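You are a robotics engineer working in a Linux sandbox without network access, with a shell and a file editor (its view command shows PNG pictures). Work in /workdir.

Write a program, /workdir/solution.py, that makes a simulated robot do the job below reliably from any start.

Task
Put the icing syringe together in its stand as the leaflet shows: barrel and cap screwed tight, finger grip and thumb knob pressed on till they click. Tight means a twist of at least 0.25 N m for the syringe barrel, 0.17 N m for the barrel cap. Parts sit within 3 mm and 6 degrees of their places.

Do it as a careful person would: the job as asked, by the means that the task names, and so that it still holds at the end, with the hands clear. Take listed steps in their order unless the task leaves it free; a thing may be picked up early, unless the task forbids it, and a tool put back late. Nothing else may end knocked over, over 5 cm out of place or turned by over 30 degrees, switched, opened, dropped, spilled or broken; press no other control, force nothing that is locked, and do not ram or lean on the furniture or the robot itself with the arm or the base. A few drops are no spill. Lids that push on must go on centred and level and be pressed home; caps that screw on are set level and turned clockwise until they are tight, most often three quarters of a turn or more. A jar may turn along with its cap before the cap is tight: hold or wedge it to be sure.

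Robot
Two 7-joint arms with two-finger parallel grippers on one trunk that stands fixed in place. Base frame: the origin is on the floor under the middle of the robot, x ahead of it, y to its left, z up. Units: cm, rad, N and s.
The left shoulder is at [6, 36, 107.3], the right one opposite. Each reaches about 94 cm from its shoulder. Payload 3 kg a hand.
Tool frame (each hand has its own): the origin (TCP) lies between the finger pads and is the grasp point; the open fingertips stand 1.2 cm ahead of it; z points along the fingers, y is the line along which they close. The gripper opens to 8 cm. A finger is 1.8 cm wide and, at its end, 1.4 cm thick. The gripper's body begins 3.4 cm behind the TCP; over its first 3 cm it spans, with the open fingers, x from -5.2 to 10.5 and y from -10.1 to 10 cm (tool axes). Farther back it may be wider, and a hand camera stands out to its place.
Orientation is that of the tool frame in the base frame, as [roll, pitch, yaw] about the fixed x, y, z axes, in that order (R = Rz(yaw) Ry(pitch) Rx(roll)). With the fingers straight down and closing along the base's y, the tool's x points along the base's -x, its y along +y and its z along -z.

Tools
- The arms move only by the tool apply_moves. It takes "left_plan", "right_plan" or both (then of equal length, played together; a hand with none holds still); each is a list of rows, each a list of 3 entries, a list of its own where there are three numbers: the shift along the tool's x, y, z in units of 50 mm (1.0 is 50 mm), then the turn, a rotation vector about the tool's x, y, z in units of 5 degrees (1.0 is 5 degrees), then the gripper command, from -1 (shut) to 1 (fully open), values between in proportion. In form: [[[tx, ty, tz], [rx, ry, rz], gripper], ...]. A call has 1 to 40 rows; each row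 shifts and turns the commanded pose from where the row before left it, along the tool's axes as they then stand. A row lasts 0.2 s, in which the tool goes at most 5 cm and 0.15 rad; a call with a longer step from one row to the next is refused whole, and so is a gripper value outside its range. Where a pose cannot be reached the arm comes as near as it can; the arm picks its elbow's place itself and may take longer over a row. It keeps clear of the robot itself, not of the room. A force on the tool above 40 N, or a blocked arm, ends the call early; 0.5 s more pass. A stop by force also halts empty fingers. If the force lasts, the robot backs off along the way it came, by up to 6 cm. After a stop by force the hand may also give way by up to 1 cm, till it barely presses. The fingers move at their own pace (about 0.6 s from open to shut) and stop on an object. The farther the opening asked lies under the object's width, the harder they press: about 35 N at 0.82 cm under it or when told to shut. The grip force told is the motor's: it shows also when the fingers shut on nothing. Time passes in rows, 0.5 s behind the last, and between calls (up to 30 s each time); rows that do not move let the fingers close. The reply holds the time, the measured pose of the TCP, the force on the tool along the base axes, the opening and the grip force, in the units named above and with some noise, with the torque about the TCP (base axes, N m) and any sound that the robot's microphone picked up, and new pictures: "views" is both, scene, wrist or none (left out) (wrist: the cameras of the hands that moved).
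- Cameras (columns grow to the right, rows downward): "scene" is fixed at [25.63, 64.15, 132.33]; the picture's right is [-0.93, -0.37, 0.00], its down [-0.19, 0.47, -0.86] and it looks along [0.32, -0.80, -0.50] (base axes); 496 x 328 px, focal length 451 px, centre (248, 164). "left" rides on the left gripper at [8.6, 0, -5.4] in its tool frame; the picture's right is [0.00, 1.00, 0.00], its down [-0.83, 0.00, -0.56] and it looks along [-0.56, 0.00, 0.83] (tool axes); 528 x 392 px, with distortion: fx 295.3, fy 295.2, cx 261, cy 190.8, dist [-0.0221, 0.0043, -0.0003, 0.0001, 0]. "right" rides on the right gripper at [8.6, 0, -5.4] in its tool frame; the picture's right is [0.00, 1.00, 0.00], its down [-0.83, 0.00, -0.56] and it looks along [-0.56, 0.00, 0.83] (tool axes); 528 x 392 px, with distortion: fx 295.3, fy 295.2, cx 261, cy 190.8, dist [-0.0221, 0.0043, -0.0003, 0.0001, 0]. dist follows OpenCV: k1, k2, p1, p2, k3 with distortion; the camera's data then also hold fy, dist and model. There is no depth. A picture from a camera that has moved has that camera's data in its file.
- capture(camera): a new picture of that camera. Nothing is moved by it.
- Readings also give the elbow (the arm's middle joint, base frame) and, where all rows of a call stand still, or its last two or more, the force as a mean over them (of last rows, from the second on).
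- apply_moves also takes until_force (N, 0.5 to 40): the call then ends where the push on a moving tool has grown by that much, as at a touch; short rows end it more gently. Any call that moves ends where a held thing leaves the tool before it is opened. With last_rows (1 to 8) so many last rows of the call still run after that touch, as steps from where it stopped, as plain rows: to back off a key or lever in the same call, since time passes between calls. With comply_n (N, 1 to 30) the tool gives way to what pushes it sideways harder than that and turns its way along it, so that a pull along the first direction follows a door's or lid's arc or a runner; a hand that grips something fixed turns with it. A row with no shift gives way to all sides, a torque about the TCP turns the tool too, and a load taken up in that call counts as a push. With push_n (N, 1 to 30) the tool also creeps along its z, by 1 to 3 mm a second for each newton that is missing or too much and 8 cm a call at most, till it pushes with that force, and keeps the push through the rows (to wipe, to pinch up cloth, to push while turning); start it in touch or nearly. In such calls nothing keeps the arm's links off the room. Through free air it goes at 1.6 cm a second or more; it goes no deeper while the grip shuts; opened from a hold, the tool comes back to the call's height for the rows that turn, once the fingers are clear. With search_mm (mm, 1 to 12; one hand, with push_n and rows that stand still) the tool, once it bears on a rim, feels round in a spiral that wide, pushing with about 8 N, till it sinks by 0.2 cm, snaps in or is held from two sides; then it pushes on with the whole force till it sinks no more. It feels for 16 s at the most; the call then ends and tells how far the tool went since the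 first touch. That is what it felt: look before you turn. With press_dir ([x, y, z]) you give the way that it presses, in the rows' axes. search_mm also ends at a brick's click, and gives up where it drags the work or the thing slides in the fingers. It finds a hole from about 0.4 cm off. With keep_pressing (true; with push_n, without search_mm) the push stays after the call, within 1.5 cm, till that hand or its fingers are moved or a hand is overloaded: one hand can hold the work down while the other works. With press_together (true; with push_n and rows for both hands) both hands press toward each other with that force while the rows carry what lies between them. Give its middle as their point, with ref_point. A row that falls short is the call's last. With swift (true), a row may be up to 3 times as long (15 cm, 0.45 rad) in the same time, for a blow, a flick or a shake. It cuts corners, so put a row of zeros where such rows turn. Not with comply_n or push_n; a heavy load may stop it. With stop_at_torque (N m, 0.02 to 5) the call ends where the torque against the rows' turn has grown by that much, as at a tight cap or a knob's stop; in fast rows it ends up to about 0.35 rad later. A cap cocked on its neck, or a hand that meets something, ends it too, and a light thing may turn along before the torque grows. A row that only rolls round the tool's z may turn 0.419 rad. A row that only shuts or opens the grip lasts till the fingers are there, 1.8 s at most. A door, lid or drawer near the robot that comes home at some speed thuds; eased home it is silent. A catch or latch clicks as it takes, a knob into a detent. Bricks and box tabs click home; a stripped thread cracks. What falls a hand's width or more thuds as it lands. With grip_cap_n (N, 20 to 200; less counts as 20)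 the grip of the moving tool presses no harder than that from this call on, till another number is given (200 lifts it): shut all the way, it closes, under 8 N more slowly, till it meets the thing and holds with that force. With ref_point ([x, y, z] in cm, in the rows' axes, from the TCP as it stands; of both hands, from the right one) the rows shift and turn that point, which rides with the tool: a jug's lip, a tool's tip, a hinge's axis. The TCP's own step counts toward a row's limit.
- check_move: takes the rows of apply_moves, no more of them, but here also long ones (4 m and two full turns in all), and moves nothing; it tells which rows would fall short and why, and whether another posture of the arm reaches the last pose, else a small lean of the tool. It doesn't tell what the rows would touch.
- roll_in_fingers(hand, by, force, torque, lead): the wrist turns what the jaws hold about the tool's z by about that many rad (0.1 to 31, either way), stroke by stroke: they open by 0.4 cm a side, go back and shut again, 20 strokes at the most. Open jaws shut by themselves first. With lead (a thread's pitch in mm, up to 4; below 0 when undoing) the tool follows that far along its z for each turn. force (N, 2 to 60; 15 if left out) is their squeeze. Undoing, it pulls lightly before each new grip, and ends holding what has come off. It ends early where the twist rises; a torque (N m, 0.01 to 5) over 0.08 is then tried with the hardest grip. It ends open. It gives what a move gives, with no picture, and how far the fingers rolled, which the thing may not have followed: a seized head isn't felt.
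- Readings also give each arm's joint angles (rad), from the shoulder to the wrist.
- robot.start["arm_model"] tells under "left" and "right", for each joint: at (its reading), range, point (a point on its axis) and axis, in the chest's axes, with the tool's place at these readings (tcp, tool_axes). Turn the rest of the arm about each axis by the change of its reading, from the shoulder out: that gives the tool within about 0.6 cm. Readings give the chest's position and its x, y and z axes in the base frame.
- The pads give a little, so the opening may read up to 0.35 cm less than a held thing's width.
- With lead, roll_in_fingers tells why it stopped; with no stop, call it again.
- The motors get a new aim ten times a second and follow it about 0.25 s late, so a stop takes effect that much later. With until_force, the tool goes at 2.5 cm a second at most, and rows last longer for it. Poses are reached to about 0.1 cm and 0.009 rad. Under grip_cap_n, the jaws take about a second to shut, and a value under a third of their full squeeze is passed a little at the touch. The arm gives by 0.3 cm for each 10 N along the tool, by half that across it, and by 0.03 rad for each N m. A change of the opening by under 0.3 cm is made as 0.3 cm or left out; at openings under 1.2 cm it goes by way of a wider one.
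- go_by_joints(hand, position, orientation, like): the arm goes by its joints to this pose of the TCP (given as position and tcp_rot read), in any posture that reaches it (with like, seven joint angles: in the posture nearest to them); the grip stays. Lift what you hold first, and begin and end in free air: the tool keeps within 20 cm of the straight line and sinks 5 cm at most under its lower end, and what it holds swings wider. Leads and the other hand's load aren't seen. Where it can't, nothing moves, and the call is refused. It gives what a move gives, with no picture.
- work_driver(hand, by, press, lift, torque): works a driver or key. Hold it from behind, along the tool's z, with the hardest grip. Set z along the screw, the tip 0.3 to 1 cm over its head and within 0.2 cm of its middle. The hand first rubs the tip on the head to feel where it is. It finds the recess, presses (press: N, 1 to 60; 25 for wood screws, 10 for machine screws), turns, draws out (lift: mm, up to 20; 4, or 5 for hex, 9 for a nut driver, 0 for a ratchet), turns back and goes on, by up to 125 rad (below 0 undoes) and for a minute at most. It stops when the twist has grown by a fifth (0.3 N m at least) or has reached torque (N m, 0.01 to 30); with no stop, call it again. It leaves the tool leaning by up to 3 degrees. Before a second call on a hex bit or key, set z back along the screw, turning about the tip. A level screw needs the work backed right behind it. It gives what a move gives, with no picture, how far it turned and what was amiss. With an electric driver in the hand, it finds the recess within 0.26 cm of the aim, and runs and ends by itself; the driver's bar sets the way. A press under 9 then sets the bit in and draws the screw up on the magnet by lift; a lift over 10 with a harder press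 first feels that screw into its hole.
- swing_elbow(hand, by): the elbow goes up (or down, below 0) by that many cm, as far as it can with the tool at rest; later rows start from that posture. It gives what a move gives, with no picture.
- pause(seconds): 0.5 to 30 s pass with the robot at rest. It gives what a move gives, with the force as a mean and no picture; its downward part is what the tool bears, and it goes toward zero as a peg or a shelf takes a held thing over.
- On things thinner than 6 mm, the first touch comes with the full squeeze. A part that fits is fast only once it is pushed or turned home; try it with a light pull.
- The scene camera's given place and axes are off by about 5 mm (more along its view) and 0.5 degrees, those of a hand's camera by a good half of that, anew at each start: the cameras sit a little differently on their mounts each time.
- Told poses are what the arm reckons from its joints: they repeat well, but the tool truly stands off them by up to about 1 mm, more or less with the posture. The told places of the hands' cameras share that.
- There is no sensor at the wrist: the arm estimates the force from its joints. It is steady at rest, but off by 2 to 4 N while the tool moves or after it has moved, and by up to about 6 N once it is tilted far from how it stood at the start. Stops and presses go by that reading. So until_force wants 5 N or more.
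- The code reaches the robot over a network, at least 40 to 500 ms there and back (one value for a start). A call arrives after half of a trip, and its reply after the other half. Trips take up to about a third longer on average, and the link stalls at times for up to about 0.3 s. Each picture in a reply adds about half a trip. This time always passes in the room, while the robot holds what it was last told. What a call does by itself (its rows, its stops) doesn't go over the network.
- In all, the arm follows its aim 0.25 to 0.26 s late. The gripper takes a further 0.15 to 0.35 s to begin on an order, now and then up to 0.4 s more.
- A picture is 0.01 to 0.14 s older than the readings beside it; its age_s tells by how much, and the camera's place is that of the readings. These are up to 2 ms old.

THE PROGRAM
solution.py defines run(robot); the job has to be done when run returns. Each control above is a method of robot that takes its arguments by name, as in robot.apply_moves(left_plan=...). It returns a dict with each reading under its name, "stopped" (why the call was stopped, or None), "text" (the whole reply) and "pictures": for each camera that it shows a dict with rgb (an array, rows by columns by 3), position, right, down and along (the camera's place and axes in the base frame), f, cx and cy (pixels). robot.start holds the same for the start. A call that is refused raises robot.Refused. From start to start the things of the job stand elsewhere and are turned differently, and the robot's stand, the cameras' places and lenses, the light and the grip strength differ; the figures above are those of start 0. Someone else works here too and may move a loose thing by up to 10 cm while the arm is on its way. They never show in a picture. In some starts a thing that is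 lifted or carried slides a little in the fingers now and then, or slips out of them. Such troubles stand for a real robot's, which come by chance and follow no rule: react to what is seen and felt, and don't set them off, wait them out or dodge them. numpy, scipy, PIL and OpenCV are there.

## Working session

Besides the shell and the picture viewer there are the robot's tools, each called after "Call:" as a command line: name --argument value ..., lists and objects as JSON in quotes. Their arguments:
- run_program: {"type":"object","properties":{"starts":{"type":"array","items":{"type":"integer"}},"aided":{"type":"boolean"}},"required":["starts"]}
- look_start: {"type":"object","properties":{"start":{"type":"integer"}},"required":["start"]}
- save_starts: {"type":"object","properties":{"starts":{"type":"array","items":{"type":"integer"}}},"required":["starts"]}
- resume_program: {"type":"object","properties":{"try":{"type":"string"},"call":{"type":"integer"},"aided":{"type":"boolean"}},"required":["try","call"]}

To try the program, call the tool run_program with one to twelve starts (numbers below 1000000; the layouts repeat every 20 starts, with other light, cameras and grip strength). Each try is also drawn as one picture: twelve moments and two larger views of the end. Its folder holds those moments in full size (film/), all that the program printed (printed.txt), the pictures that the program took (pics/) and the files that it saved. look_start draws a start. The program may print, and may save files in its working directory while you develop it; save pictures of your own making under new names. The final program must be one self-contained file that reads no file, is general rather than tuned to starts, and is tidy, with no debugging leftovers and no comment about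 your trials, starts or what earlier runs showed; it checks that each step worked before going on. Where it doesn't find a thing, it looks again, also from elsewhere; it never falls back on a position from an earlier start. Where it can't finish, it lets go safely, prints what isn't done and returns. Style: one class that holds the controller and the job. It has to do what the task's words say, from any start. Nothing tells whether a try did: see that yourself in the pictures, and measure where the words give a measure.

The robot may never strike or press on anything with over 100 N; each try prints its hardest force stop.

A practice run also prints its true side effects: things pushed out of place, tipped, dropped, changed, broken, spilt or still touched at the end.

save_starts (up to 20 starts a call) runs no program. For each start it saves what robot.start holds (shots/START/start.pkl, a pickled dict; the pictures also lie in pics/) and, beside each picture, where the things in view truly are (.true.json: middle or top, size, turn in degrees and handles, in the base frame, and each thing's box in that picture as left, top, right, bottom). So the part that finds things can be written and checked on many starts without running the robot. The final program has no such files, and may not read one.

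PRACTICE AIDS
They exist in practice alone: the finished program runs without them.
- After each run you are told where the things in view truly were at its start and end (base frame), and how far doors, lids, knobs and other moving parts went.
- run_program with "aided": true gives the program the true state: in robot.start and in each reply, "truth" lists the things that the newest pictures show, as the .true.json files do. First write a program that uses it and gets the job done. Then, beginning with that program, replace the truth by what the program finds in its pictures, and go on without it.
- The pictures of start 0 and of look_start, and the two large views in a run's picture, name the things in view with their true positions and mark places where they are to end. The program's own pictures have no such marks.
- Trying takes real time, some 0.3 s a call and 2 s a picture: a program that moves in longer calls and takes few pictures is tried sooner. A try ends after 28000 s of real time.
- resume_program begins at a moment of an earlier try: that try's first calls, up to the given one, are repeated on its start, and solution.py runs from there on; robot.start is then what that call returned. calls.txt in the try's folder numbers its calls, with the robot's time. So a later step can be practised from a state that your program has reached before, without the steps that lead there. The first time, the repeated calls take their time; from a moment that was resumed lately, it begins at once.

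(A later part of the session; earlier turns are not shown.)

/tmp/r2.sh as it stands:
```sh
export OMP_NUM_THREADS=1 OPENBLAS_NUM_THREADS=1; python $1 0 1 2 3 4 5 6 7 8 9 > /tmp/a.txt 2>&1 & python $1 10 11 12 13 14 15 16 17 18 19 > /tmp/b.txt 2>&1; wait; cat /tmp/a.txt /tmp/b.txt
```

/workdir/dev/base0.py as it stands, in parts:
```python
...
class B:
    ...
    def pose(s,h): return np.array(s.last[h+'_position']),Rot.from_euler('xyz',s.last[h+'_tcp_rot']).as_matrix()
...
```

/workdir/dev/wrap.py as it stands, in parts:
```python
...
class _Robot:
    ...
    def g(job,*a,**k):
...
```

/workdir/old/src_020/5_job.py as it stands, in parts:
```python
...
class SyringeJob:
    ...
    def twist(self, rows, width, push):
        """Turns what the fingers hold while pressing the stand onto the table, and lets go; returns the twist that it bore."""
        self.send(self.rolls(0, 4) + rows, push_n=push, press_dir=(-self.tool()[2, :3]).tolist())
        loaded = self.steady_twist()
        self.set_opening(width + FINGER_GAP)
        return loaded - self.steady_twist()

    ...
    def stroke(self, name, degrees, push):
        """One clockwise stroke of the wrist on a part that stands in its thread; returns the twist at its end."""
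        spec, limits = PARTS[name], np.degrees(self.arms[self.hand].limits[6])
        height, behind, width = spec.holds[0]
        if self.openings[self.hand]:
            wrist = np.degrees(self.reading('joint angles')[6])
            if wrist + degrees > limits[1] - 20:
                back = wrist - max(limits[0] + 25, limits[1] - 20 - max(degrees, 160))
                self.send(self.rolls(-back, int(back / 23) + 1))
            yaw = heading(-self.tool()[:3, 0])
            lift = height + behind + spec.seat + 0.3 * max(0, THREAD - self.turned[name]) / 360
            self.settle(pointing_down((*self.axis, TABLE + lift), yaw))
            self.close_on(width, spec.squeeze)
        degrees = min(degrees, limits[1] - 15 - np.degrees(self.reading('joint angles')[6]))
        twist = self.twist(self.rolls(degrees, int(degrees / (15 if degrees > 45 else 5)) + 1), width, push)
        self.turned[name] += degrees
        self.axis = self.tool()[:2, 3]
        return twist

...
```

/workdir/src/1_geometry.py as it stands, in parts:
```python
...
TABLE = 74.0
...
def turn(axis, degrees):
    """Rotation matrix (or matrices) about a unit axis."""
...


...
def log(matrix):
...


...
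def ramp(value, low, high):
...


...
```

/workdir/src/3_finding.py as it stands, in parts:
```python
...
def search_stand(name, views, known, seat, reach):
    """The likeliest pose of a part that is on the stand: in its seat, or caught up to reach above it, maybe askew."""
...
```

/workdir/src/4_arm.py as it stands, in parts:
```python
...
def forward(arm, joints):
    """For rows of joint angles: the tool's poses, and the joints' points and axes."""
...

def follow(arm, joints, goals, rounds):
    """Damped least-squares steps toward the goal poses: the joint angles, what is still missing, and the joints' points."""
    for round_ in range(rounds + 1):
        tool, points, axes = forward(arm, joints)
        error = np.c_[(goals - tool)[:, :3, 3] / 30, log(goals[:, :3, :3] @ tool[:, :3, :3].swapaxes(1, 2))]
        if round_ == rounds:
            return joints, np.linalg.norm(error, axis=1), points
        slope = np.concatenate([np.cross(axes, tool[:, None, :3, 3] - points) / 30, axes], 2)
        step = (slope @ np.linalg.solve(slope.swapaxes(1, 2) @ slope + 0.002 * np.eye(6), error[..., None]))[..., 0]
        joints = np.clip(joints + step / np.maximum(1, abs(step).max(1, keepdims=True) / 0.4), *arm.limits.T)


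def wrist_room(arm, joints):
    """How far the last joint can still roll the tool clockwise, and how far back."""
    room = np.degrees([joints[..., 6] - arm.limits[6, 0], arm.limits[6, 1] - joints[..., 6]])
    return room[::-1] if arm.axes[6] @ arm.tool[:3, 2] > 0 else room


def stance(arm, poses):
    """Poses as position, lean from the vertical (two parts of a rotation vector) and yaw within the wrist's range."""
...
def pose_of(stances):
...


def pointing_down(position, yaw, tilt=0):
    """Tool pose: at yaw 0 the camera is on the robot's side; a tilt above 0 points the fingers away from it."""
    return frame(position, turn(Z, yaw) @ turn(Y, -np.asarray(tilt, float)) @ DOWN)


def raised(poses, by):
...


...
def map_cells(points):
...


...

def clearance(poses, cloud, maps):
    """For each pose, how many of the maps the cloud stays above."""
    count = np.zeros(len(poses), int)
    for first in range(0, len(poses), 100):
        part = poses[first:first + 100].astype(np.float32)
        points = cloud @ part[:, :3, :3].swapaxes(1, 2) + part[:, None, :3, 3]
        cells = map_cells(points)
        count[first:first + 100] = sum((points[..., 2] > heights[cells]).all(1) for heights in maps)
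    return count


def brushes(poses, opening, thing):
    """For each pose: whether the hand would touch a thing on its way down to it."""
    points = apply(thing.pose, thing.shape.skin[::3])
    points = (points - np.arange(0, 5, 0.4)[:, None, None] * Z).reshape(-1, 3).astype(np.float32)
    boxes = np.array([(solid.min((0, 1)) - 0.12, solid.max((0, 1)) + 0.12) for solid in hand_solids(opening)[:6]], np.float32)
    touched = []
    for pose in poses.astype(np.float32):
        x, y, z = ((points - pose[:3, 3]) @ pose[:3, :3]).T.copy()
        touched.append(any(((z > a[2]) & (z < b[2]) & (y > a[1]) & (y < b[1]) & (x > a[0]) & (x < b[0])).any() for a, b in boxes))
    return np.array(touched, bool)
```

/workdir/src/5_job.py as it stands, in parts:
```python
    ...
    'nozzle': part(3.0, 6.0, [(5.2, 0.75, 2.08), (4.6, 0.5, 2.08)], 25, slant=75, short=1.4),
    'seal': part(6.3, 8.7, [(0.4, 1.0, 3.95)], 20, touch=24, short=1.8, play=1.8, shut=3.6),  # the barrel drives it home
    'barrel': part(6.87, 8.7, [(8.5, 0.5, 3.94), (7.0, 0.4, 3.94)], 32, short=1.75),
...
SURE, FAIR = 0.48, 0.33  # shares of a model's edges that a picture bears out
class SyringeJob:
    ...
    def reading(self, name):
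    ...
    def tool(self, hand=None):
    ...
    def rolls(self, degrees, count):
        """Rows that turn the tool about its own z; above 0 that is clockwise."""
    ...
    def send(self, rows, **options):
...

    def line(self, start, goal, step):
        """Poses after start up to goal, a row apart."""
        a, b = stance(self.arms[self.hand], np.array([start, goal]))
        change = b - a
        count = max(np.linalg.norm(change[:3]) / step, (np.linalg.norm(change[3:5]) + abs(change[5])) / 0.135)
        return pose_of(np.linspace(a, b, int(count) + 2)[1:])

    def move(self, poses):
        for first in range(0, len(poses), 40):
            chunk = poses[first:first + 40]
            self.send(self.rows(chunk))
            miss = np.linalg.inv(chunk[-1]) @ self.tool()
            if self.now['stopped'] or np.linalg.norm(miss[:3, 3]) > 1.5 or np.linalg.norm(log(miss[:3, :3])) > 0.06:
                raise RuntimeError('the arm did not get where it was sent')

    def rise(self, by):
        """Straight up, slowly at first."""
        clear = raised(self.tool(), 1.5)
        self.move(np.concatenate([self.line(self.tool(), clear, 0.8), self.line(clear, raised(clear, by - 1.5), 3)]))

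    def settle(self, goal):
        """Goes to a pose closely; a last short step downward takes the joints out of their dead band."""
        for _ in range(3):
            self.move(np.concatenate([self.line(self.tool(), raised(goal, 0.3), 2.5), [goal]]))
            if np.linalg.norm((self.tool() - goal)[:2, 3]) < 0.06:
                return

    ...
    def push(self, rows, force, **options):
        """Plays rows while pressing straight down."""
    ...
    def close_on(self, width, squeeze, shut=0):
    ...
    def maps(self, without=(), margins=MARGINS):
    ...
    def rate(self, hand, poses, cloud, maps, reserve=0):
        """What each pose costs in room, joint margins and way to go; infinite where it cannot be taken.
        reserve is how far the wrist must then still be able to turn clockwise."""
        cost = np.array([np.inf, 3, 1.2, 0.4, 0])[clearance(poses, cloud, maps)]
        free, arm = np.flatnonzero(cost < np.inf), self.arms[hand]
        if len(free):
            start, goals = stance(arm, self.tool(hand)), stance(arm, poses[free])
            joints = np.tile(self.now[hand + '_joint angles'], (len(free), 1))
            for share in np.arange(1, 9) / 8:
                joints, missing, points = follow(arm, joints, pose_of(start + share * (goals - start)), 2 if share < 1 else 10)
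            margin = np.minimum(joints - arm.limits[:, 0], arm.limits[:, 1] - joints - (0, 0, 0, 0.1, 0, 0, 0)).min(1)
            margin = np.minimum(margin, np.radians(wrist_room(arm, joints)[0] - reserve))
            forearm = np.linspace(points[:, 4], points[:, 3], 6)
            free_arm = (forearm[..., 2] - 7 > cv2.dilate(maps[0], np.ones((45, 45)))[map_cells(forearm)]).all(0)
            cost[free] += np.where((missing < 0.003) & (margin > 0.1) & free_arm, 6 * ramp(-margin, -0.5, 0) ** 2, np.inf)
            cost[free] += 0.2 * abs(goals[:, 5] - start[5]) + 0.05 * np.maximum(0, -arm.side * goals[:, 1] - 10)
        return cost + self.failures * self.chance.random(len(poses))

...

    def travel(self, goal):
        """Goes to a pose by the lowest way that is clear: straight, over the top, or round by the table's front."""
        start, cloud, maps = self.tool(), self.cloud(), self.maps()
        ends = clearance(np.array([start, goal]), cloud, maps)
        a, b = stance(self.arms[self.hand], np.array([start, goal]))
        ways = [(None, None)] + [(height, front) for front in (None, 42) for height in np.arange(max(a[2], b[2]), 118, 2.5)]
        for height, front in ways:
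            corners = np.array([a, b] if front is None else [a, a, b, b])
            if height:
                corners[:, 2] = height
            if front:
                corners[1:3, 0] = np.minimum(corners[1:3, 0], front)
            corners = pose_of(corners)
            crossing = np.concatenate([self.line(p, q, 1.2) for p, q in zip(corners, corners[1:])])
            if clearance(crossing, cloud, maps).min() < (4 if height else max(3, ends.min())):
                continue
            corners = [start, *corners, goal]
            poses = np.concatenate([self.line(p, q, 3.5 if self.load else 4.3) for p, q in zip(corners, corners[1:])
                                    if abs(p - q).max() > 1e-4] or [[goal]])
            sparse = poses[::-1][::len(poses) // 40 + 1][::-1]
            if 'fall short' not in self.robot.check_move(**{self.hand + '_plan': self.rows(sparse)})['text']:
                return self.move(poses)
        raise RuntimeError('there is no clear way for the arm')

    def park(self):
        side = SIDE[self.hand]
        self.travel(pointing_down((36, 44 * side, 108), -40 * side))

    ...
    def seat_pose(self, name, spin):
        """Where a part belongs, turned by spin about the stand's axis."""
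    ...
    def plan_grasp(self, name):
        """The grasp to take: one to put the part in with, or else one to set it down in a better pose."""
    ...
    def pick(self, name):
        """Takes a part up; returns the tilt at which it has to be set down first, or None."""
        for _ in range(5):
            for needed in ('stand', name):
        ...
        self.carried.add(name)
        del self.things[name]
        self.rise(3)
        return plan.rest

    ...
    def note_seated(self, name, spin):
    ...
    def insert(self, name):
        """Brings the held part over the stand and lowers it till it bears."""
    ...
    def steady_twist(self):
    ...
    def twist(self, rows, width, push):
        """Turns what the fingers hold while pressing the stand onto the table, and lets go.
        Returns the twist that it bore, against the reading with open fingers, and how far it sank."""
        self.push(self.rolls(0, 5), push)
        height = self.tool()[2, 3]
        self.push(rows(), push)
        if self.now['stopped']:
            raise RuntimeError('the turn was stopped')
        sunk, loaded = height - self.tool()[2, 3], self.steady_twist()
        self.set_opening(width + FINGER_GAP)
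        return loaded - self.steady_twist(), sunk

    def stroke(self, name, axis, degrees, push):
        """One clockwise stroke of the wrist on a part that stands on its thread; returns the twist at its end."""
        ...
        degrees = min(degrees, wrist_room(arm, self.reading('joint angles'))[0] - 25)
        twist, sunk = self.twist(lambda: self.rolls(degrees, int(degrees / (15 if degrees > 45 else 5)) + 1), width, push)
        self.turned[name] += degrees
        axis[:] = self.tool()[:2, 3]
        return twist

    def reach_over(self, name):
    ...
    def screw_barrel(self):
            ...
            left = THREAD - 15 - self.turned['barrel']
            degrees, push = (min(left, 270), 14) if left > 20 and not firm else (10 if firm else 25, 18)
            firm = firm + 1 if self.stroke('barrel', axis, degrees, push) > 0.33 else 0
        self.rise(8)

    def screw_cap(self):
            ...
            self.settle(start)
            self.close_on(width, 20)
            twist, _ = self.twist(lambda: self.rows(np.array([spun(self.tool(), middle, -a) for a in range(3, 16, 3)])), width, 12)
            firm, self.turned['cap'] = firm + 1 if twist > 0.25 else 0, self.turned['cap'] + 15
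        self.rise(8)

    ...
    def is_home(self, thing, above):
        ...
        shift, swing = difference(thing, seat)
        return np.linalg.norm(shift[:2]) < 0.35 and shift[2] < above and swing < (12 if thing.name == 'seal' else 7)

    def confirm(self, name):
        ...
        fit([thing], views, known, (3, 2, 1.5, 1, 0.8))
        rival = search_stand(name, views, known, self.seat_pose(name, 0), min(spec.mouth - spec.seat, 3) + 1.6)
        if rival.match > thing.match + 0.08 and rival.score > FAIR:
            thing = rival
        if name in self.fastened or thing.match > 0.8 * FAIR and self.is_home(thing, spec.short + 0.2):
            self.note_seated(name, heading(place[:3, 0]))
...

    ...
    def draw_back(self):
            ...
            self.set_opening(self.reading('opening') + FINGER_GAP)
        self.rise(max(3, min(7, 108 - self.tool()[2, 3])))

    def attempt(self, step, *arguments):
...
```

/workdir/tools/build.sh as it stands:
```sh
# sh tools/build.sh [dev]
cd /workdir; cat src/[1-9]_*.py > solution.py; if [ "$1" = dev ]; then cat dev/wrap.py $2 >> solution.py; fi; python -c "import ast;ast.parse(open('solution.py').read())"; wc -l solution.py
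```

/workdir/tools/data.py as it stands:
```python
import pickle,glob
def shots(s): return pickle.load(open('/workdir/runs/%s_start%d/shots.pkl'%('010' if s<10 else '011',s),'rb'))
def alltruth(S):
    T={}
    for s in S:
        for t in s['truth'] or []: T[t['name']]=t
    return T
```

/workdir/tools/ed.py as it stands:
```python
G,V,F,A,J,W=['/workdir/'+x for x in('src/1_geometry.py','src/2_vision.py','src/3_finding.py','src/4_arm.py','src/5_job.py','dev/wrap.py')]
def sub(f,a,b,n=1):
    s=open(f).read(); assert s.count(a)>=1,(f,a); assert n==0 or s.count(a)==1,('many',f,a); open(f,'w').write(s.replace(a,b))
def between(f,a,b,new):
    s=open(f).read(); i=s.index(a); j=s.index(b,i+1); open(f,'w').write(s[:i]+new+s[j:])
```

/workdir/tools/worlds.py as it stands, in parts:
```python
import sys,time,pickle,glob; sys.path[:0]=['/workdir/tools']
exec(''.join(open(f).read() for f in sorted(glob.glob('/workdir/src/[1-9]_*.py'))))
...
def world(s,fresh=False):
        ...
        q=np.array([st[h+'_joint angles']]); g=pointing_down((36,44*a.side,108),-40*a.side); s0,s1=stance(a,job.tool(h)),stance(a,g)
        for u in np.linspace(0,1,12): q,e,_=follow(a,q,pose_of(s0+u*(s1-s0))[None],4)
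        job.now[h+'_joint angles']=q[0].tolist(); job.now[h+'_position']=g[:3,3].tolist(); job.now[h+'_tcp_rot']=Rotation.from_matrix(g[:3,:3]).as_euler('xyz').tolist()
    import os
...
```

```bash
cd /workdir && cp -r src old/src_022 && cat > /tmp/e1.py <<'EOF'
import sys; sys.path.insert(0,'/workdir/tools')
from ed import *
between(A,'def follow(','def wrist_room(','''def postures(arm, joints, start, goals):
    """Follows the straight ways from one stance to many by damped least squares.
    Returns for each goal the joint angles, what is still missing, and points along the wrist and the forearm."""
    joints = np.tile(joints, (len(goals), 1))
    for share in np.minimum(np.arange(2, 27) // 2 / 8, 1):
        poses, (tool, points, axes) = pose_of(start + share * (goals - start)), forward(arm, joints)
        error = np.c_[(poses - tool)[:, :3, 3] / 30, log(poses[:, :3, :3] @ tool[:, :3, :3].swapaxes(1, 2))]
        slope = np.concatenate([np.cross(axes, tool[:, None, :3, 3] - points) / 30, axes], 2)
        step = (slope @ np.linalg.solve(slope.swapaxes(1, 2) @ slope + 0.002 * np.eye(6), error[..., None]))[..., 0]
        joints = np.clip(joints + step / np.maximum(1, abs(step).max(1, keepdims=True) / 0.4), *arm.limits.T)
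    elbow, wrist = points[:, 3], points[:, 4]
    bar = wrist - 8.5 * arm.side * axes[:, 5]  # the forearm's bar lies on the inner side of the wrist
    links = np.concatenate([np.linspace(wrist, elbow, 8), np.linspace(bar, (wrist + elbow) / 2, 4)])
    return joints, np.linalg.norm(error, axis=1), links


''')
sub(A,'def pointing_down(','''def paced(corners, step):
    """Stances along a chain of corners, after the first, a row apart: at most step cm or a small turn."""
    change = np.diff(corners, axis=0)
    rows = np.maximum(np.linalg.norm(change[:, :3], axis=1) / step, (np.hypot(*change.T[3:5]) + abs(change[:, 5])) / 0.135)
    at = np.r_[0, np.cumsum(rows + 1e-9)]
    return np.column_stack([np.interp(np.linspace(0, at[-1], int(at[-1]) + 2)[1:], at, column) for column in corners.T])


def arch(heights, slope):
    """The lowest curve over these heights that rises and falls once, by at most slope from each to the next."""
    steps = np.arange(len(heights))
    heights = (heights - slope * abs(steps[:, None] - steps)).max(1)
    return np.minimum(np.maximum.accumulate(heights), np.maximum.accumulate(heights[::-1])[::-1])


def pointing_down(''')
between(A,'def clearance(','def brushes(','''def headroom(poses, cloud, maps):
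    """For each map and each pose: how far the cloud stays above the map."""
    room = np.zeros((len(maps), len(poses)))
    for first in range(0, len(poses), 100):
        part = poses[first:first + 100].astype(np.float32)
        points = cloud @ part[:, :3, :3].swapaxes(1, 2) + part[:, None, :3, 3]
        cells = map_cells(points)
        room[:, first:first + 100] = [(points[..., 2] - heights[cells]).min(1) for heights in maps]
    return room


def clearance(poses, cloud, maps):
    """For each pose, how many of the maps the cloud stays above."""
    return (headroom(poses, cloud, maps) > 0).sum(0)


def link_room(links, heights):
    """For each posture: how far the wrist and the forearm stay above a map."""
    return (links[..., 2] - 6.5 - cv2.dilate(heights, np.ones((45, 45)))[map_cells(links)]).min(0)


''')
between(J,'    def line(','    def move(','''    def line(self, start, goal, step):
        """Poses after start up to goal, a row apart."""
        return pose_of(paced(stance(self.arms[self.hand], np.array([start, goal])), step))

''')
sub(J,'''        clear = raised(self.tool(), 1.5)
        self.move(np.concatenate([self.line(self.tool(), clear, 0.8), self.line(clear, raised(clear, by - 1.5), 3)]))
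''','''        clear = raised(self.tool(), 1.5)
        self.move(np.concatenate([self.line(self.tool(), clear, 0.8), self.line(clear, raised(clear, by - 1.5), 3)]))
''')
sub(J,'''            if np.linalg.norm((self.tool() - goal)[:2, 3]) < 0.06:
''','''            if np.linalg.norm((self.tool() - goal)[:3, 3] * (1, 1, 0.25)) < 0.065:
''')
between(J,'''            joints = np.tile(self.now[hand''','''            cost[free] += 0.2''','''            joints, missing, links = postures(arm, self.now[hand + '_joint angles'], start, goals)
            margin = np.minimum(joints - arm.limits[:, 0], arm.limits[:, 1] - joints - (0, 0, 0, 0.1, 0, 0, 0)).min(1)
            margin = np.minimum(margin, np.radians(wrist_room(arm, joints)[0] - reserve))
            usable = (missing < 0.003) & (margin > 0.1) & (link_room(links, maps[0]) > 0)
            cost[free] += np.where(usable, 6 * ramp(-margin, -0.5, 0) ** 2, np.inf)
''')
between(J,'    def travel(','    def park(','''    def travel(self, goal):
        """Goes to a pose, straight or round by the table's front, rising over what is in the way. A load is carried low."""
        arm, cloud = self.arms[self.hand], self.cloud()
        start, end = stance(arm, np.array([self.tool(), goal]))
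        for heights, front in product(self.maps(margins=(2.25, 1.25)), (np.inf, 42)):
            corners = np.array([start, start, end, end])
            corners[1:3, 0] = np.minimum(corners[1:3, 0], front)
            way = np.array([start, *paced(corners, 1.2)])
            if self.load:
                way[1:-1, 2] = min(start[2], end[2])
            room = np.minimum(headroom(pose_of(way), cloud, [np.maximum(heights, TABLE + 2)])[0],
                              link_room(postures(arm, self.reading('joint angles'), start, way)[2], heights) + 1)
            way[:, 2] = arch(way[:, 2] - np.minimum(room, 0), 1.2)
            if way[:, 2].max() > max(118, start[2] + 1, end[2] + 1):
                continue
            poses = pose_of(paced(np.array([start, *way, end]), 3.5 if self.load else 4.3))
            sparse = poses[::-1][::len(poses) // 40 + 1][::-1]
            if 'fall short' not in self.robot.check_move(**{self.hand + '_plan': self.rows(sparse)})['text']:
                return self.move(poses)
        raise RuntimeError('there is no clear way for the arm')

''')
sub(J,'''        del self.things[name]
        self.rise(3)
''','''        del self.things[name]
        self.rise(2.5)
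''')
# seal
sub(J,"touch=24, short=1.8, play=1.8, shut=3.6)","touch=24, short=2.7, play=1.55, shut=3.6)")
sub(J,'''        return np.linalg.norm(shift[:2]) < 0.35 and shift[2] < above and swing < (12 if thing.name == 'seal' else 7)
''','''        if thing.name == 'seal':  # it may hang askew on the nozzle, so its highest point counts
            return np.linalg.norm(shift[:2]) < 0.6 and shift[2] + swing / 30 < above and swing < 40
        return np.linalg.norm(shift[:2]) < 0.35 and shift[2] < above and swing < 7
''')
sub(J,'''        rival = search_stand(name, views, known, self.seat_pose(name, 0), min(spec.mouth - spec.seat, 3) + 1.6)
        if rival.match > thing.match + 0.08 and rival.score > FAIR:
            thing = rival
''','''        if thing.match < 1.15 * SURE and name not in self.fastened:
            rival = search_stand(name, views, known, self.seat_pose(name, 0), min(spec.mouth - spec.seat, 3) + 1.6)
            thing = rival if rival.match > thing.match + 0.08 and rival.score > FAIR else thing
''')
sub(J,'''        self.rise(max(3, min(7, 108 - self.tool()[2, 3])))
''','''        lift = np.clip(108 - self.tool()[2, 3], 0, 2 if self.load else 7)
        self.send(self.rows(self.line(self.tool(), raised(self.tool(), lift), 1)))
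''')
# twists
sub(J,'''        axis[:] = self.tool()[:2, 3]
        return twist
''','''        if twist < 0.12:  # a part that turns freely draws the fingers to its axis; one that they slip on does not
            axis[:] = self.tool()[:2, 3]
        return twist
''')
sub(J,'''            degrees, push = (min(left, 270), 14) if left > 20 and not firm else (10 if firm else 25, 18)
            firm = firm + 1 if self.stroke('barrel', axis, degrees, push) > 0.33 else 0
''','''            degrees, push = (min(left, 270), 14) if left > 20 and not firm else (18 if firm else 25, 18)
            firm += self.stroke('barrel', axis, degrees, push) > (0.27 if firm else 0.32)
''')
sub(J,"            self.close_on(width, 20)\n","            self.close_on(width, 24)\n")
sub(J,"            firm, self.turned['cap'] = firm + 1 if twist > 0.25 else 0, self.turned['cap'] + 15\n","            firm, self.turned['cap'] = firm + (twist > 0.24), self.turned['cap'] + 15\n")
sub(J,'''        Returns the twist that it bore, against the reading with open fingers, and how far it sank."""
        self.push(self.rolls(0, 5), push)
        height = self.tool()[2, 3]
''','''        Returns the twist that it bore, against the reading with open fingers."""
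        self.push(self.rolls(0, 5), push)
''')
sub(J,'''        sunk, loaded = height - self.tool()[2, 3], self.steady_twist()
''','''        loaded = self.steady_twist()
''')
sub(J,"        return loaded - self.steady_twist(), sunk\n","        return loaded - self.steady_twist()\n")
sub(J,"twist, sunk = self.twist(","twist = self.twist(")
sub(J,"twist, _ = self.twist(","twist = self.twist(")
sub('/workdir/tools/worlds.py',"        for u in np.linspace(0,1,12): q,e,_=follow(a,q,pose_of(s0+u*(s1-s0))[None],4)\n","        q=postures(a,q[0],s0,s1[None])[0]\n")
EOF
python /tmp/e1.py && sh tools/build.sh dev && time sh /tmp/r2.sh tools/worlds.py
```

```text
1528 solution.py
0 4s ring l0/0 0.6  nozz r0/0 0.0  seal l0/0 3.3  barr r1/75 0.6 R15  plun r0/0 0.4  cap r0/0 0.0  grip r0/0 0.1  knob r0/0 0.0  
1 3s ring r0/0 0.4  nozz r0/0 0.7  seal l0/0 3.3  barr r0/60 0.3 R0  plun r0/0 0.0  cap r0/0 0.0  grip r0/0 0.5  knob r0/0 4.4  
2 4s ring r0/0 0.6  nozz l0/51T 3.6  seal l0/0 3.3  barr r1/90 2.2 R0  plun r0/0 0.6  cap l0/0 0.3  grip r0/0 1.3  knob r0/0 0.0  
3 3s ring r0/0 0.8  nozz r0/0 0.1  seal l0/0 3.3  barr l1/75 1.1 R0  plun l0/0 0.8  cap r0/0 0.2  grip r0/0 1.1  knob r0/0 3.0  
4 4s ring l0/0 0.4  nozz r0/0 0.0  seal l0/0 3.3  barr l1/75 3.6 R15  plun r0/0 0.0  cap r0/0 0.4  grip r0/0 0.1  knob r0/0 0.0  
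5 3s ring r0/0 0.4  nozz r0/30 0.8  seal r0/0 1.3  barr r1/75 1.3 R15  plun r0/0 0.0  cap r0/15 1.5 R0  grip r0/0 0.2  knob r0/0 0.1  
6 3s ring r0/0 0.2  nozz r0/0 0.8  seal l0/0 3.3  barr r0/90 0.3 R0  plun l0/0 1.2  cap l0/0 0.4  grip r0/0 0.6  knob r0/0 1.3  
7 4s ring r0/0 0.9  nozz l0/76T 5.3 R64  seal l0/0 3.4  barr l0/75 0.9 R0  plun r0/0 0.0  cap l0/0 0.4  grip r0/0 1.4  knob r0/0 0.4  
8 3s ring r0/0 0.3  nozz l0/0 0.4  seal r0/0 1.3  barr l0/90 3.1 R0  plun l0/0 0.9  cap l0/0 0.6  grip r0/0 0.2  knob l0/0 1.2  
9 4s ring r0/0 0.3  nozz r0/50T 5.2  seal l0/0 1.5  barr l0/75 0.5 R0  plun l0/0 1.2  cap r0/0 1.4  grip r0/0 0.5  knob r0/0 0.0  
10 3s ring l0/0 0.8  nozz r0/0 0.6  seal l0/0 3.3  barr r0/90 0.1 R0  plun r0/0 0.0  cap l0/0 0.3  grip l0/0 1.9  knob r0/0 0.3  
11 3s ring r0/0 0.4  nozz l0/0 0.6  seal l0/0 3.3  barr r0/90 0.9 R0  plun r0/0 0.0  cap r0/0 0.0  grip r0/0 0.5  knob r0/0 0.0  
12 3s ring r0/0 0.7  nozz r0/0 0.1  seal l0/0 3.3  barr r1/75 0.3 R0  plun r0/0 0.0  cap r0/0 0.0  grip r0/0 1.5  knob r0/0 0.6  
13 3s ring r0/0 0.5  nozz r0/0 0.6  seal r0/0 3.2  barr r0/75 0.8 R0  plun r0/0 0.3  cap l0/0 1.1  grip r0/0 0.9  knob r0/0 0.2  
14 5s ring l0/0T 4.1  nozz r0/0 1.0  seal l0/0 1.5  barr l1/75 0.9 R0  plun r0/0 0.0  cap r0/0 0.0  grip r0/0 0.6  knob r0/0 0.0  
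15 4s ring r0/0 3.3  nozz r0/0 0.5  seal r0/0 3.1  barrel FAIL RuntimeError('there is no way to grasp the barrel')  plun l0/0 1.1  cap l0/0 1.0  grip l0/0 3.6  knob r0/0 0.4  
16 3s ring l0/15 0.7  nozz r0/0 0.2  seal l0/0 3.3  barr l1/90 0.6 R0  plun r0/0 0.3  cap l0/0 0.4  grip l0/0 0.6  knob r0/0 0.0  
17 3s ring l0/15 1.7  nozz r0/0 0.9  seal l0/0 3.3  barr r0/60 1.3 R0  plun r0/0 0.0  cap r0/0 0.0  grip r0/0 0.2  knob l0/0 0.4  
18 3s ring l0/0 0.9  nozz r0/0 0.1  seal r0/0 3.1  barr r0/75 0.2 R0  plun r0/0 0.1  cap r0/0 0.1  grip r0/0 0.2  knob r0/0 0.0  
19 3s ring l0/0 1.7  nozz r0/0 0.0  seal r0/0 3.3  barr r1/90 0.8 R0  plun l0/0 0.3  cap r0/0 0.0  grip r0/0 0.9  knob r0/0 0.3  
real	0m36.372s
user	1m8.512s
sys	0m1.597s
```

```bash
cd /workdir && sed -i 's/self.rise(2.5)/self.rise(3)/' src/5_job.py && sh tools/build.sh dev && cat > /tmp/t5.py <<'EOF'
import sys; sys.argv=['x']
exec(open('/workdir/tools/worlds.py').read().split("if __name__")[0])
job=world(6); g=job.plan_grasp('plunger'); job.hand=g.hand
for n in ('ring','nozzle','seal','barrel'): job.things.pop(n); job.note_seated(n,0)
p=raised(job.things['plunger'].pose@g.approach,3); a=job.arms[g.hand]
job.now[g.hand+'_joint angles']=postures(a,job.reading('joint angles'),stance(a,job.tool()),stance(a,p)[None])[0][0]
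job.now[g.hand+'_position']=p[:3,3]; job.now[g.hand+'_tcp_rot']=Rotation.from_matrix(p[:3,:3]).as_euler('xyz')
job.load=Record(name='plunger',width=1,hold=g.hold); del job.things['plunger']
job.robot.check_move=lambda **k:{'text':''}
job.move=lambda poses: print(np.round(stance(a,poses),1))
print(np.round(stance(a,p),1)); t=time.time()
job.travel(raised(job.seat_pose('plunger',0),10.7)@np.linalg.inv(g.hold)); print(time.time()-t)
job.load=None; job.park()
EOF
python /tmp/t5.py
```

```text
1528 solution.py
[ 42.  -28.4  88.8  -0.   -0.   -0.7]
[[ 4.280e+01 -2.650e+01  8.880e+01 -0.000e+00 -0.000e+00 -6.000e-01]
 [ 4.360e+01 -2.470e+01  8.880e+01 -0.000e+00 -0.000e+00 -4.000e-01]
 [ 4.440e+01 -2.280e+01  8.880e+01 -0.000e+00 -0.000e+00 -3.000e-01]
 [ 4.520e+01 -2.090e+01  8.930e+01 -0.000e+00 -0.000e+00 -2.000e-01]
 [ 4.600e+01 -1.900e+01  9.170e+01 -0.000e+00 -0.000e+00 -1.000e-01]
 [ 4.680e+01 -1.720e+01  9.410e+01 -0.000e+00 -0.000e+00  1.000e-01]
 [ 4.760e+01 -1.530e+01  9.650e+01 -0.000e+00 -0.000e+00  2.000e-01]
 [ 4.840e+01 -1.340e+01  9.890e+01 -0.000e+00 -0.000e+00  3.000e-01]
 [ 4.920e+01 -1.150e+01  1.013e+02 -0.000e+00 -0.000e+00  5.000e-01]
 [ 5.000e+01 -9.700e+00  1.037e+02 -0.000e+00 -0.000e+00  6.000e-01]
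 [ 5.080e+01 -7.800e+00  1.049e+02 -0.000e+00 -0.000e+00  7.000e-01]
 [ 5.160e+01 -5.900e+00  1.049e+02 -0.000e+00 -0.000e+00  8.000e-01]
 [ 5.240e+01 -4.000e+00  1.051e+02  0.000e+00 -0.000e+00  1.000e+00]]
0.03943753242492676
[[ 41.6 -24.4  89.8  -0.   -0.   -0.7]
 [ 41.3 -20.4  90.9  -0.   -0.   -0.7]
 [ 41.  -16.3  92.   -0.   -0.   -0.7]
 [ 40.6 -12.3  93.   -0.   -0.   -0.7]
 [ 40.3  -8.3  94.1  -0.   -0.   -0.7]
 [ 40.   -4.3  95.2  -0.   -0.   -0.7]
 [ 39.6  -0.3  96.2  -0.   -0.   -0.7]
 [ 39.3   3.8  97.3  -0.   -0.   -0.7]
 [ 39.    7.8  98.4  -0.   -0.   -0.7]
 [ 38.7  11.8  99.4  -0.   -0.   -0.7]
 [ 38.3  15.8 100.5  -0.   -0.   -0.7]
 [ 38.   19.9 101.6  -0.   -0.   -0.7]
 [ 37.7  23.9 102.7  -0.   -0.   -0.7]
 [ 37.3  27.9 103.7  -0.   -0.   -0.7]
 [ 37.   31.9 104.8  -0.   -0.   -0.7]
 [ 36.7  36.  105.9  -0.   -0.   -0.7]
 [ 36.3  40.  106.9  -0.   -0.   -0.7]
 [ 36.   44.  108.    0.   -0.   -0.7]]
```

Call:
run_program --starts '[102,107,109,114,6,0]' --aided true

```text
start 102: the program ran to its end; ended at 682 s after 446 calls; force stops 0; side effects: none; picture: runs/023_start102/film.png
truly, at the start (base frame, cm): syringe stand middle [55.1, 11.6, 77.2], turned -91.0 degrees; nozzle ring middle [47.5, -0.6, 75.1], turned -7.0 degrees; star nozzle middle [58.1, 24.8, 75.7], turned -52.0 degrees; silicone seal middle [53.6, 32.4, 78.4], turned -96.0 degrees; syringe plunger middle [45.5, 22.7, 80.7], turned 66.0 degrees; syringe barrel middle [56.7, -8.9, 76.0], turned -76.0 degrees; barrel cap middle [36.1, -2.0, 75.4], turned -42.0 degrees; finger grip middle [41.2, 31.6, 75.3], turned -13.0 degrees; thumb knob middle [48.2, -8.0, 74.9], turned -6.0 degrees; nozzle holder middle [53.2, 28.8, 76.2], turned -96.0 degrees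; syringe leaflet middle [71.5, 6.9, 88.3], turned -90.0 degrees; roller cage middle [49.5, 53.4, 74.9], turned -72.0 degrees; turntable leaflet middle [71.9, 67.5, 88.3], turned -90.0 degrees
truly, at the end (base frame, cm): syringe stand middle [55.4, 11.6, 77.2], turned -103.0 degrees; nozzle ring middle [55.4, 11.6, 80.7], turned -44.0 degrees; star nozzle middle [55.4, 11.6, 79.8], turned 97.0 degrees; silicone seal middle [55.4, 11.6, 80.6], turned 2.0 degrees; syringe plunger middle [55.4, 11.6, 89.4], turned 80.0 degrees; syringe barrel middle [55.4, 11.6, 85.9], turned 107.0 degrees; barrel cap middle [55.4, 11.6, 91.1], turned 150.0 degrees; finger grip middle [55.4, 11.6, 92.7], turned 84.0 degrees; thumb knob middle [55.4, 11.6, 96.1], turned -8.0 degrees; roller cage middle [49.5, 53.4, 74.9], turned -72.0 degrees; nozzle holder middle [53.2, 28.8, 76.2], turned -96.0 degrees

start 107: the program ran to its end; ended at 753 s after 490 calls; force stops 0; side effects: none; picture: runs/023_start107/film.png
truly, at the start (base frame, cm): syringe stand middle [50.0, 6.9, 77.2], turned -91.0 degrees; nozzle ring middle [39.4, 18.3, 75.1], turned 147.0 degrees; star nozzle middle [54.4, 15.6, 75.7], turned 115.0 degrees; silicone seal middle [52.1, 29.3, 78.4], turned -97.0 degrees; syringe plunger middle [37.4, 7.5, 80.7], turned -101.0 degrees; syringe barrel middle [38.8, -14.0, 76.0], turned 26.0 degrees; barrel cap middle [37.6, -2.5, 75.4], turned -50.0 degrees; finger grip middle [39.3, 31.0, 75.3], turned -31.0 degrees; thumb knob middle [53.5, -17.3, 74.9], turned 30.0 degrees; nozzle holder middle [51.7, 25.7, 76.2], turned -97.0 degrees; roller cage middle [44.5, 48.4, 74.9], turned -72.0 degrees; syringe leaflet middle [65.7, 5.6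, 88.3], turned -91.0 degrees; turntable leaflet middle [66.8, 62.5, 88.3], turned -90.0 degrees; bronze bush middle [37.0, 57.5, 74.9], turned -90.0 degrees
truly, at the end (base frame, cm): syringe stand middle [50.4, 7.0, 77.2], turned -104.0 degrees; nozzle ring middle [50.4, 7.0, 80.7], turned 134.0 degrees; star nozzle middle [50.4, 7.0, 79.8], turned 173.0 degrees; silicone seal middle [50.4, 7.1, 80.6], turned 23.0 degrees; syringe plunger middle [50.4, 7.0, 89.4], turned -98.0 degrees; syringe barrel middle [50.4, 7.0, 85.9], turned 74.0 degrees; barrel cap middle [50.4, 7.0, 91.1], turned 3.0 degrees; finger grip middle [50.4, 7.0, 92.7], turned -105.0 degrees; thumb knob middle [50.4, 7.0, 96.1], turned 25.0 degrees; roller cage middle [44.5, 48.4, 74.9], turned -72.0 degrees; bronze bush middle [37.0, 57.5, 74.9], turned -90.0 degrees; nozzle holder middle [51.7, 25.7, 76.2], turned -97.0 degrees; turntable leaflet middle [66.8, 62.5, 88.3], turned -90.0 degrees; turntable foot middle [46.5, 70.0, 77.1], turned -90.0 degrees

start 109: the program ran to its end; ended at 1419 s after 786 calls; force stops 2, the hardest at 43 N; side effects: none; picture: runs/023_start109/film.png
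truly, at the start (base frame, cm): syringe stand middle [56.6, -1.1, 77.2], turned -86.0 degrees; nozzle ring middle [41.8, 11.7, 75.1], turned 126.0 degrees; star nozzle middle [70.7, 22.8, 76.8], turned 171.0 degrees; silicone seal middle [52.7, 21.6, 78.4], turned -86.0 degrees; syringe plunger middle [39.2, -26.8, 80.7], turned -50.0 degrees; syringe barrel middle [44.7, -0.8, 76.0], turned 112.0 degrees; barrel cap middle [58.6, -12.6, 75.4], turned -157.0 degrees; finger grip middle [47.0, -20.3, 75.3], turned -14.0 degrees; thumb knob middle [47.2, -9.8, 74.9], turned -176.0 degrees; nozzle holder middle [53.0, 18.0, 76.2], turned -86.0 degrees; syringe leaflet middle [71.9, -3.0, 88.3], turned -90.0 degrees; roller cage middle [49.5, 38.4, 74.9], turned -72.0 degrees; turntable leaflet middle [71.8, 52.5, 88.3], turned -90.0 degrees; bronze bush middle [42.0, 47.5, 74.9], turned -90.0 degrees
truly, at the end (base frame, cm): syringe stand middle [56.8, -1.0, 77.2], turned -97.0 degrees; nozzle ring middle [56.8, -1.0, 80.7], turned -159.0 degrees; silicone seal middle [56.7, -1.0, 80.6], turned 138.0 degrees; syringe plunger middle [56.7, -1.0, 89.4], turned -13.0 degrees; syringe barrel middle [56.8, -1.0, 85.9], turned 28.0 degrees; barrel cap middle [56.8, -1.0, 91.1], turned -172.0 degrees; finger grip middle [56.8, -1.0, 92.7], turned 81.0 degrees; thumb knob middle [56.7, -1.0, 96.1], turned -176.0 degrees; bronze bush middle [42.0, 47.5, 74.9], turned -90.0 degrees; roller cage middle [49.5, 38.4, 74.9], turned -72.0 degrees; turntable foot middle [51.5, 60.0, 77.1], turned -90.0 degrees; centre knob middle [40.5, 70.5, 74.7], turned -90.0 degrees; turntable leaflet middle [72.1, 52.6, 88.3], turned -89.0 degrees; nozzle holder middle [53.0, 17.9, 76.2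], turned -85.0 degrees

start 114: the program ran to its end; ended at 136 s after 81 calls; force stops 0; side effects: none; picture: runs/023_start114/film.png
truly, at the start (base frame, cm): syringe stand middle [51.2, 12.7, 77.2], turned -86.0 degrees; nozzle ring middle [67.9, 40.0, 75.1], turned -164.0 degrees; star nozzle middle [41.1, 28.9, 76.8], turned 103.0 degrees; silicone seal middle [53.3, 35.1, 78.4], turned -120.0 degrees; syringe plunger middle [58.7, -10.1, 80.7], turned -40.0 degrees; syringe barrel middle [49.7, -8.6, 76.0], turned 89.0 degrees; barrel cap middle [45.8, 2.1, 75.4], turned -88.0 degrees; finger grip middle [39.2, 12.8, 75.3], turned 47.0 degrees; thumb knob middle [39.7, 5.4, 74.9], turned 148.0 degrees; nozzle holder middle [51.5, 32.0, 76.2], turned -120.0 degrees; roller cage middle [49.5, 53.4, 74.9], turned -72.0 degrees; syringe leaflet middle [70.9, 10.5, 88.3], turned -91.0 degrees; turntable leaflet middle [71.9, 67.5, 88.3], turned -90.0 degrees
truly, at the end (base frame, cm): syringe stand middle [51.2, 12.7, 77.2], turned -86.0 degrees; nozzle ring middle [67.9, 40.0, 75.1], turned -164.0 degrees; star nozzle middle [41.1, 28.9, 76.8], turned 103.0 degrees; silicone seal middle [53.3, 35.1, 78.4], turned -120.0 degrees; syringe plunger middle [58.7, -10.1, 80.7], turned -40.0 degrees; syringe barrel middle [49.7, -8.6, 76.0], turned 89.0 degrees; barrel cap middle [45.8, 2.1, 75.4], turned -88.0 degrees; finger grip middle [39.2, 12.8, 75.3], turned 47.0 degrees; thumb knob middle [39.7, 5.4, 74.9], turned 148.0 degrees; roller cage middle [49.5, 53.4, 74.9], turned -72.0 degrees; nozzle holder middle [51.5, 32.0, 76.2], turned -120.0 degrees
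Not done: ring, nozzle, seal, barrel, plunger, cap, grip, knob; there is no clear way for the arm.

start 6: the program ran to its end; ended at 701 s after 479 calls; force stops 0; side effects: none; picture: runs/023_start6/film.png
truly, at the start (base frame, cm): syringe stand middle [52.4, -4.1, 77.2], turned -87.0 degrees; nozzle ring middle [39.2, 2.2, 75.1], turned -164.0 degrees; star nozzle middle [44.0, 26.4, 76.8], turned 112.0 degrees; silicone seal middle [54.5, 17.1, 78.4], turned -90.0 degrees; syringe plunger middle [42.0, -28.5, 80.7], turned 122.0 degrees; syringe barrel middle [51.0, -20.5, 76.0], turned 127.0 degrees; barrel cap middle [39.5, -9.0, 75.4], turned -133.0 degrees; finger grip middle [42.3, 14.4, 75.3], turned 36.0 degrees; thumb knob middle [68.1, -24.4, 74.9], turned 171.0 degrees; syringe leaflet middle [69.9, 7.3, 88.3], turned -84.0 degrees; nozzle holder middle [54.5, 13.5, 76.2], turned -90.0 degrees; roller cage middle [49.5, 38.4, 74.9], turned -72.0 degrees
truly, at the end (base frame, cm): syringe stand middle [52.3, -4.3, 77.2], turned -94.0 degrees; nozzle ring middle [52.3, -4.3, 80.7], turned 145.0 degrees; star nozzle middle [52.3, -4.3, 79.8], turned 112.0 degrees; silicone seal middle [52.3, -4.3, 80.6], turned -121.0 degrees; syringe plunger middle [52.2, -4.3, 89.4], turned 58.0 degrees; syringe barrel middle [52.3, -4.3, 85.9], turned 101.0 degrees; barrel cap middle [52.3, -4.3, 91.1], turned 98.0 degrees; finger grip middle [52.3, -4.3, 92.7], turned 86.0 degrees; bronze bush middle [42.0, 47.5, 74.9], turned -90.0 degrees; roller cage middle [49.5, 38.4, 74.9], turned -72.0 degrees; turntable foot middle [51.5, 60.0, 77.1], turned -90.0 degrees; turntable leaflet middle [71.9, 52.5, 88.3], turned -90.0 degrees

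start 0: the program ran to its end; ended at 995 s after 673 calls; force stops 0; side effects: none; picture: runs/023_start0/film.png
truly, at the start (base frame, cm): syringe stand middle [62.7, -2.8, 77.2], turned -88.0 degrees; nozzle ring middle [55.6, 10.5, 75.1], turned 36.0 degrees; star nozzle middle [48.7, 2.9, 76.8], turned 87.0 degrees; silicone seal middle [65.5, 20.8, 78.4], turned -79.0 degrees; syringe plunger middle [78.5, -25.6, 80.7], turned -179.0 degrees; syringe barrel middle [63.9, -19.5, 76.0], turned 81.0 degrees; barrel cap middle [52.6, -18.3, 75.4], turned 94.0 degrees; finger grip middle [49.9, -8.6, 75.3], turned -160.0 degrees; thumb knob middle [52.9, -25.0, 74.9], turned -157.0 degrees; nozzle holder middle [66.2, 17.3, 76.2], turned -79.0 degrees
truly, at the end (base frame, cm): syringe stand middle [62.9, -2.4, 77.2], turned -103.0 degrees; nozzle ring middle [62.9, -2.5, 80.7], turned 17.0 degrees; star nozzle middle [62.9, -2.4, 79.8], turned 72.0 degrees; silicone seal middle [62.9, -2.4, 80.6], turned -115.0 degrees; syringe plunger middle [62.9, -2.5, 89.4], turned -69.0 degrees; syringe barrel middle [62.9, -2.5, 85.9], turned 94.0 degrees; barrel cap middle [62.9, -2.5, 91.1], turned -9.0 degrees; finger grip middle [62.9, -2.5, 92.7], turned -105.0 degrees; thumb knob middle [62.9, -2.5, 96.1], turned -155.0 degrees; bronze bush middle [52.0, 47.5, 74.9], turned -90.0 degrees; roller cage middle [59.5, 38.4, 74.9], turned -72.0 degrees; turntable foot middle [61.5, 60.0, 77.1], turned -90.0 degrees; centre knob middle [50.5, 70.5, 74.7], turned -90.0 degrees
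```

```bash
cd /workdir; for s in 102 107 109 114 6 0; do echo == $s; grep -e '!!' -e CRASH -e END -e REFUSED -e '> find' -e press_with -e ' check ' runs/023_start$s/log.txt | cut -c1-200 | head -40; done
```

```text
== 102
  !! insert RuntimeError('the nozzle did not go in')
> press_with_tips seal t206 cpu37 #138 left
END t682 cpu53 pics 74
== 107
  !! insert RuntimeError('the ring did not go in')
  !! insert RuntimeError('this hand cannot put the nozzle in')
  !! close_on RuntimeError('the fingers did not close on the part')
  !! insert RuntimeError('the grip did not go in')
END t752 cpu61 pics 82
== 109
  !! insert RuntimeError('the ring did not go in')
> press_with_tips nozzle t213 cpu40 #115 right
!! assemble RuntimeError('the nozzle sits too high')
> press_with_tips nozzle t252 cpu41 #141 right
!! assemble RuntimeError('the nozzle sits too high')
> press_with_tips nozzle t290 cpu43 #167 right
!! assemble RuntimeError('the nozzle sits too high')
> press_with_tips nozzle t334 cpu45 #193 right
!! assemble RuntimeError('the nozzle sits too high')
  !! send RuntimeError('the seal slipped out of the fingers')
 > find seal t413 cpu49 #232 left
  !! close_on RuntimeError('the fingers did not close on the part')
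  !! close_on RuntimeError('the fingers did not close on the part')
  !! close_on RuntimeError('the fingers did not close on the part')
  !! close_on RuntimeError('the fingers did not close on the part')
  !! close_on RuntimeError('the fingers did not close on the part')
> press_with_tips seal t581 cpu55 #330 right
  > find barrel t682 cpu65 #387 right
  !! insert RuntimeError('the cap did not go in')
END t1418 cpu90 pics 124
== 114
  !! travel RuntimeError('there is no clear way for the arm')
  !! travel RuntimeError('there is no clear way for the arm')
  !! travel RuntimeError('there is no clear way for the arm')
  !! travel RuntimeError('there is no clear way for the arm')
  !! travel RuntimeError('there is no clear way for the arm')
  !! travel RuntimeError('there is no clear way for the arm')
  !! travel RuntimeError('there is no clear way for the arm')
  !! travel RuntimeError('there is no clear way for the arm')
!! attempt RuntimeError(RuntimeError('there is no clear way for the arm'))
END t136 cpu49 pics 22
== 6
  !! insert RuntimeError('the ring did not go in')
  !! close_on RuntimeError('the fingers did not close on the part')
  !! close_on RuntimeError('the fingers did not close on the part')
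  !! send RuntimeError('the plunger slipped out of the fingers')
 > find plunger t418 cpu50 #282 left
  !! travel RuntimeError('there is no clear way for the arm')
  !! travel RuntimeError('there is no clear way for the arm')
END t701 cpu62 pics 83
== 0
 !! screw_cap RuntimeError('the cap does not get tight')
  !! insert RuntimeError('the grip did not go in')
END t995 cpu55 pics 76
```

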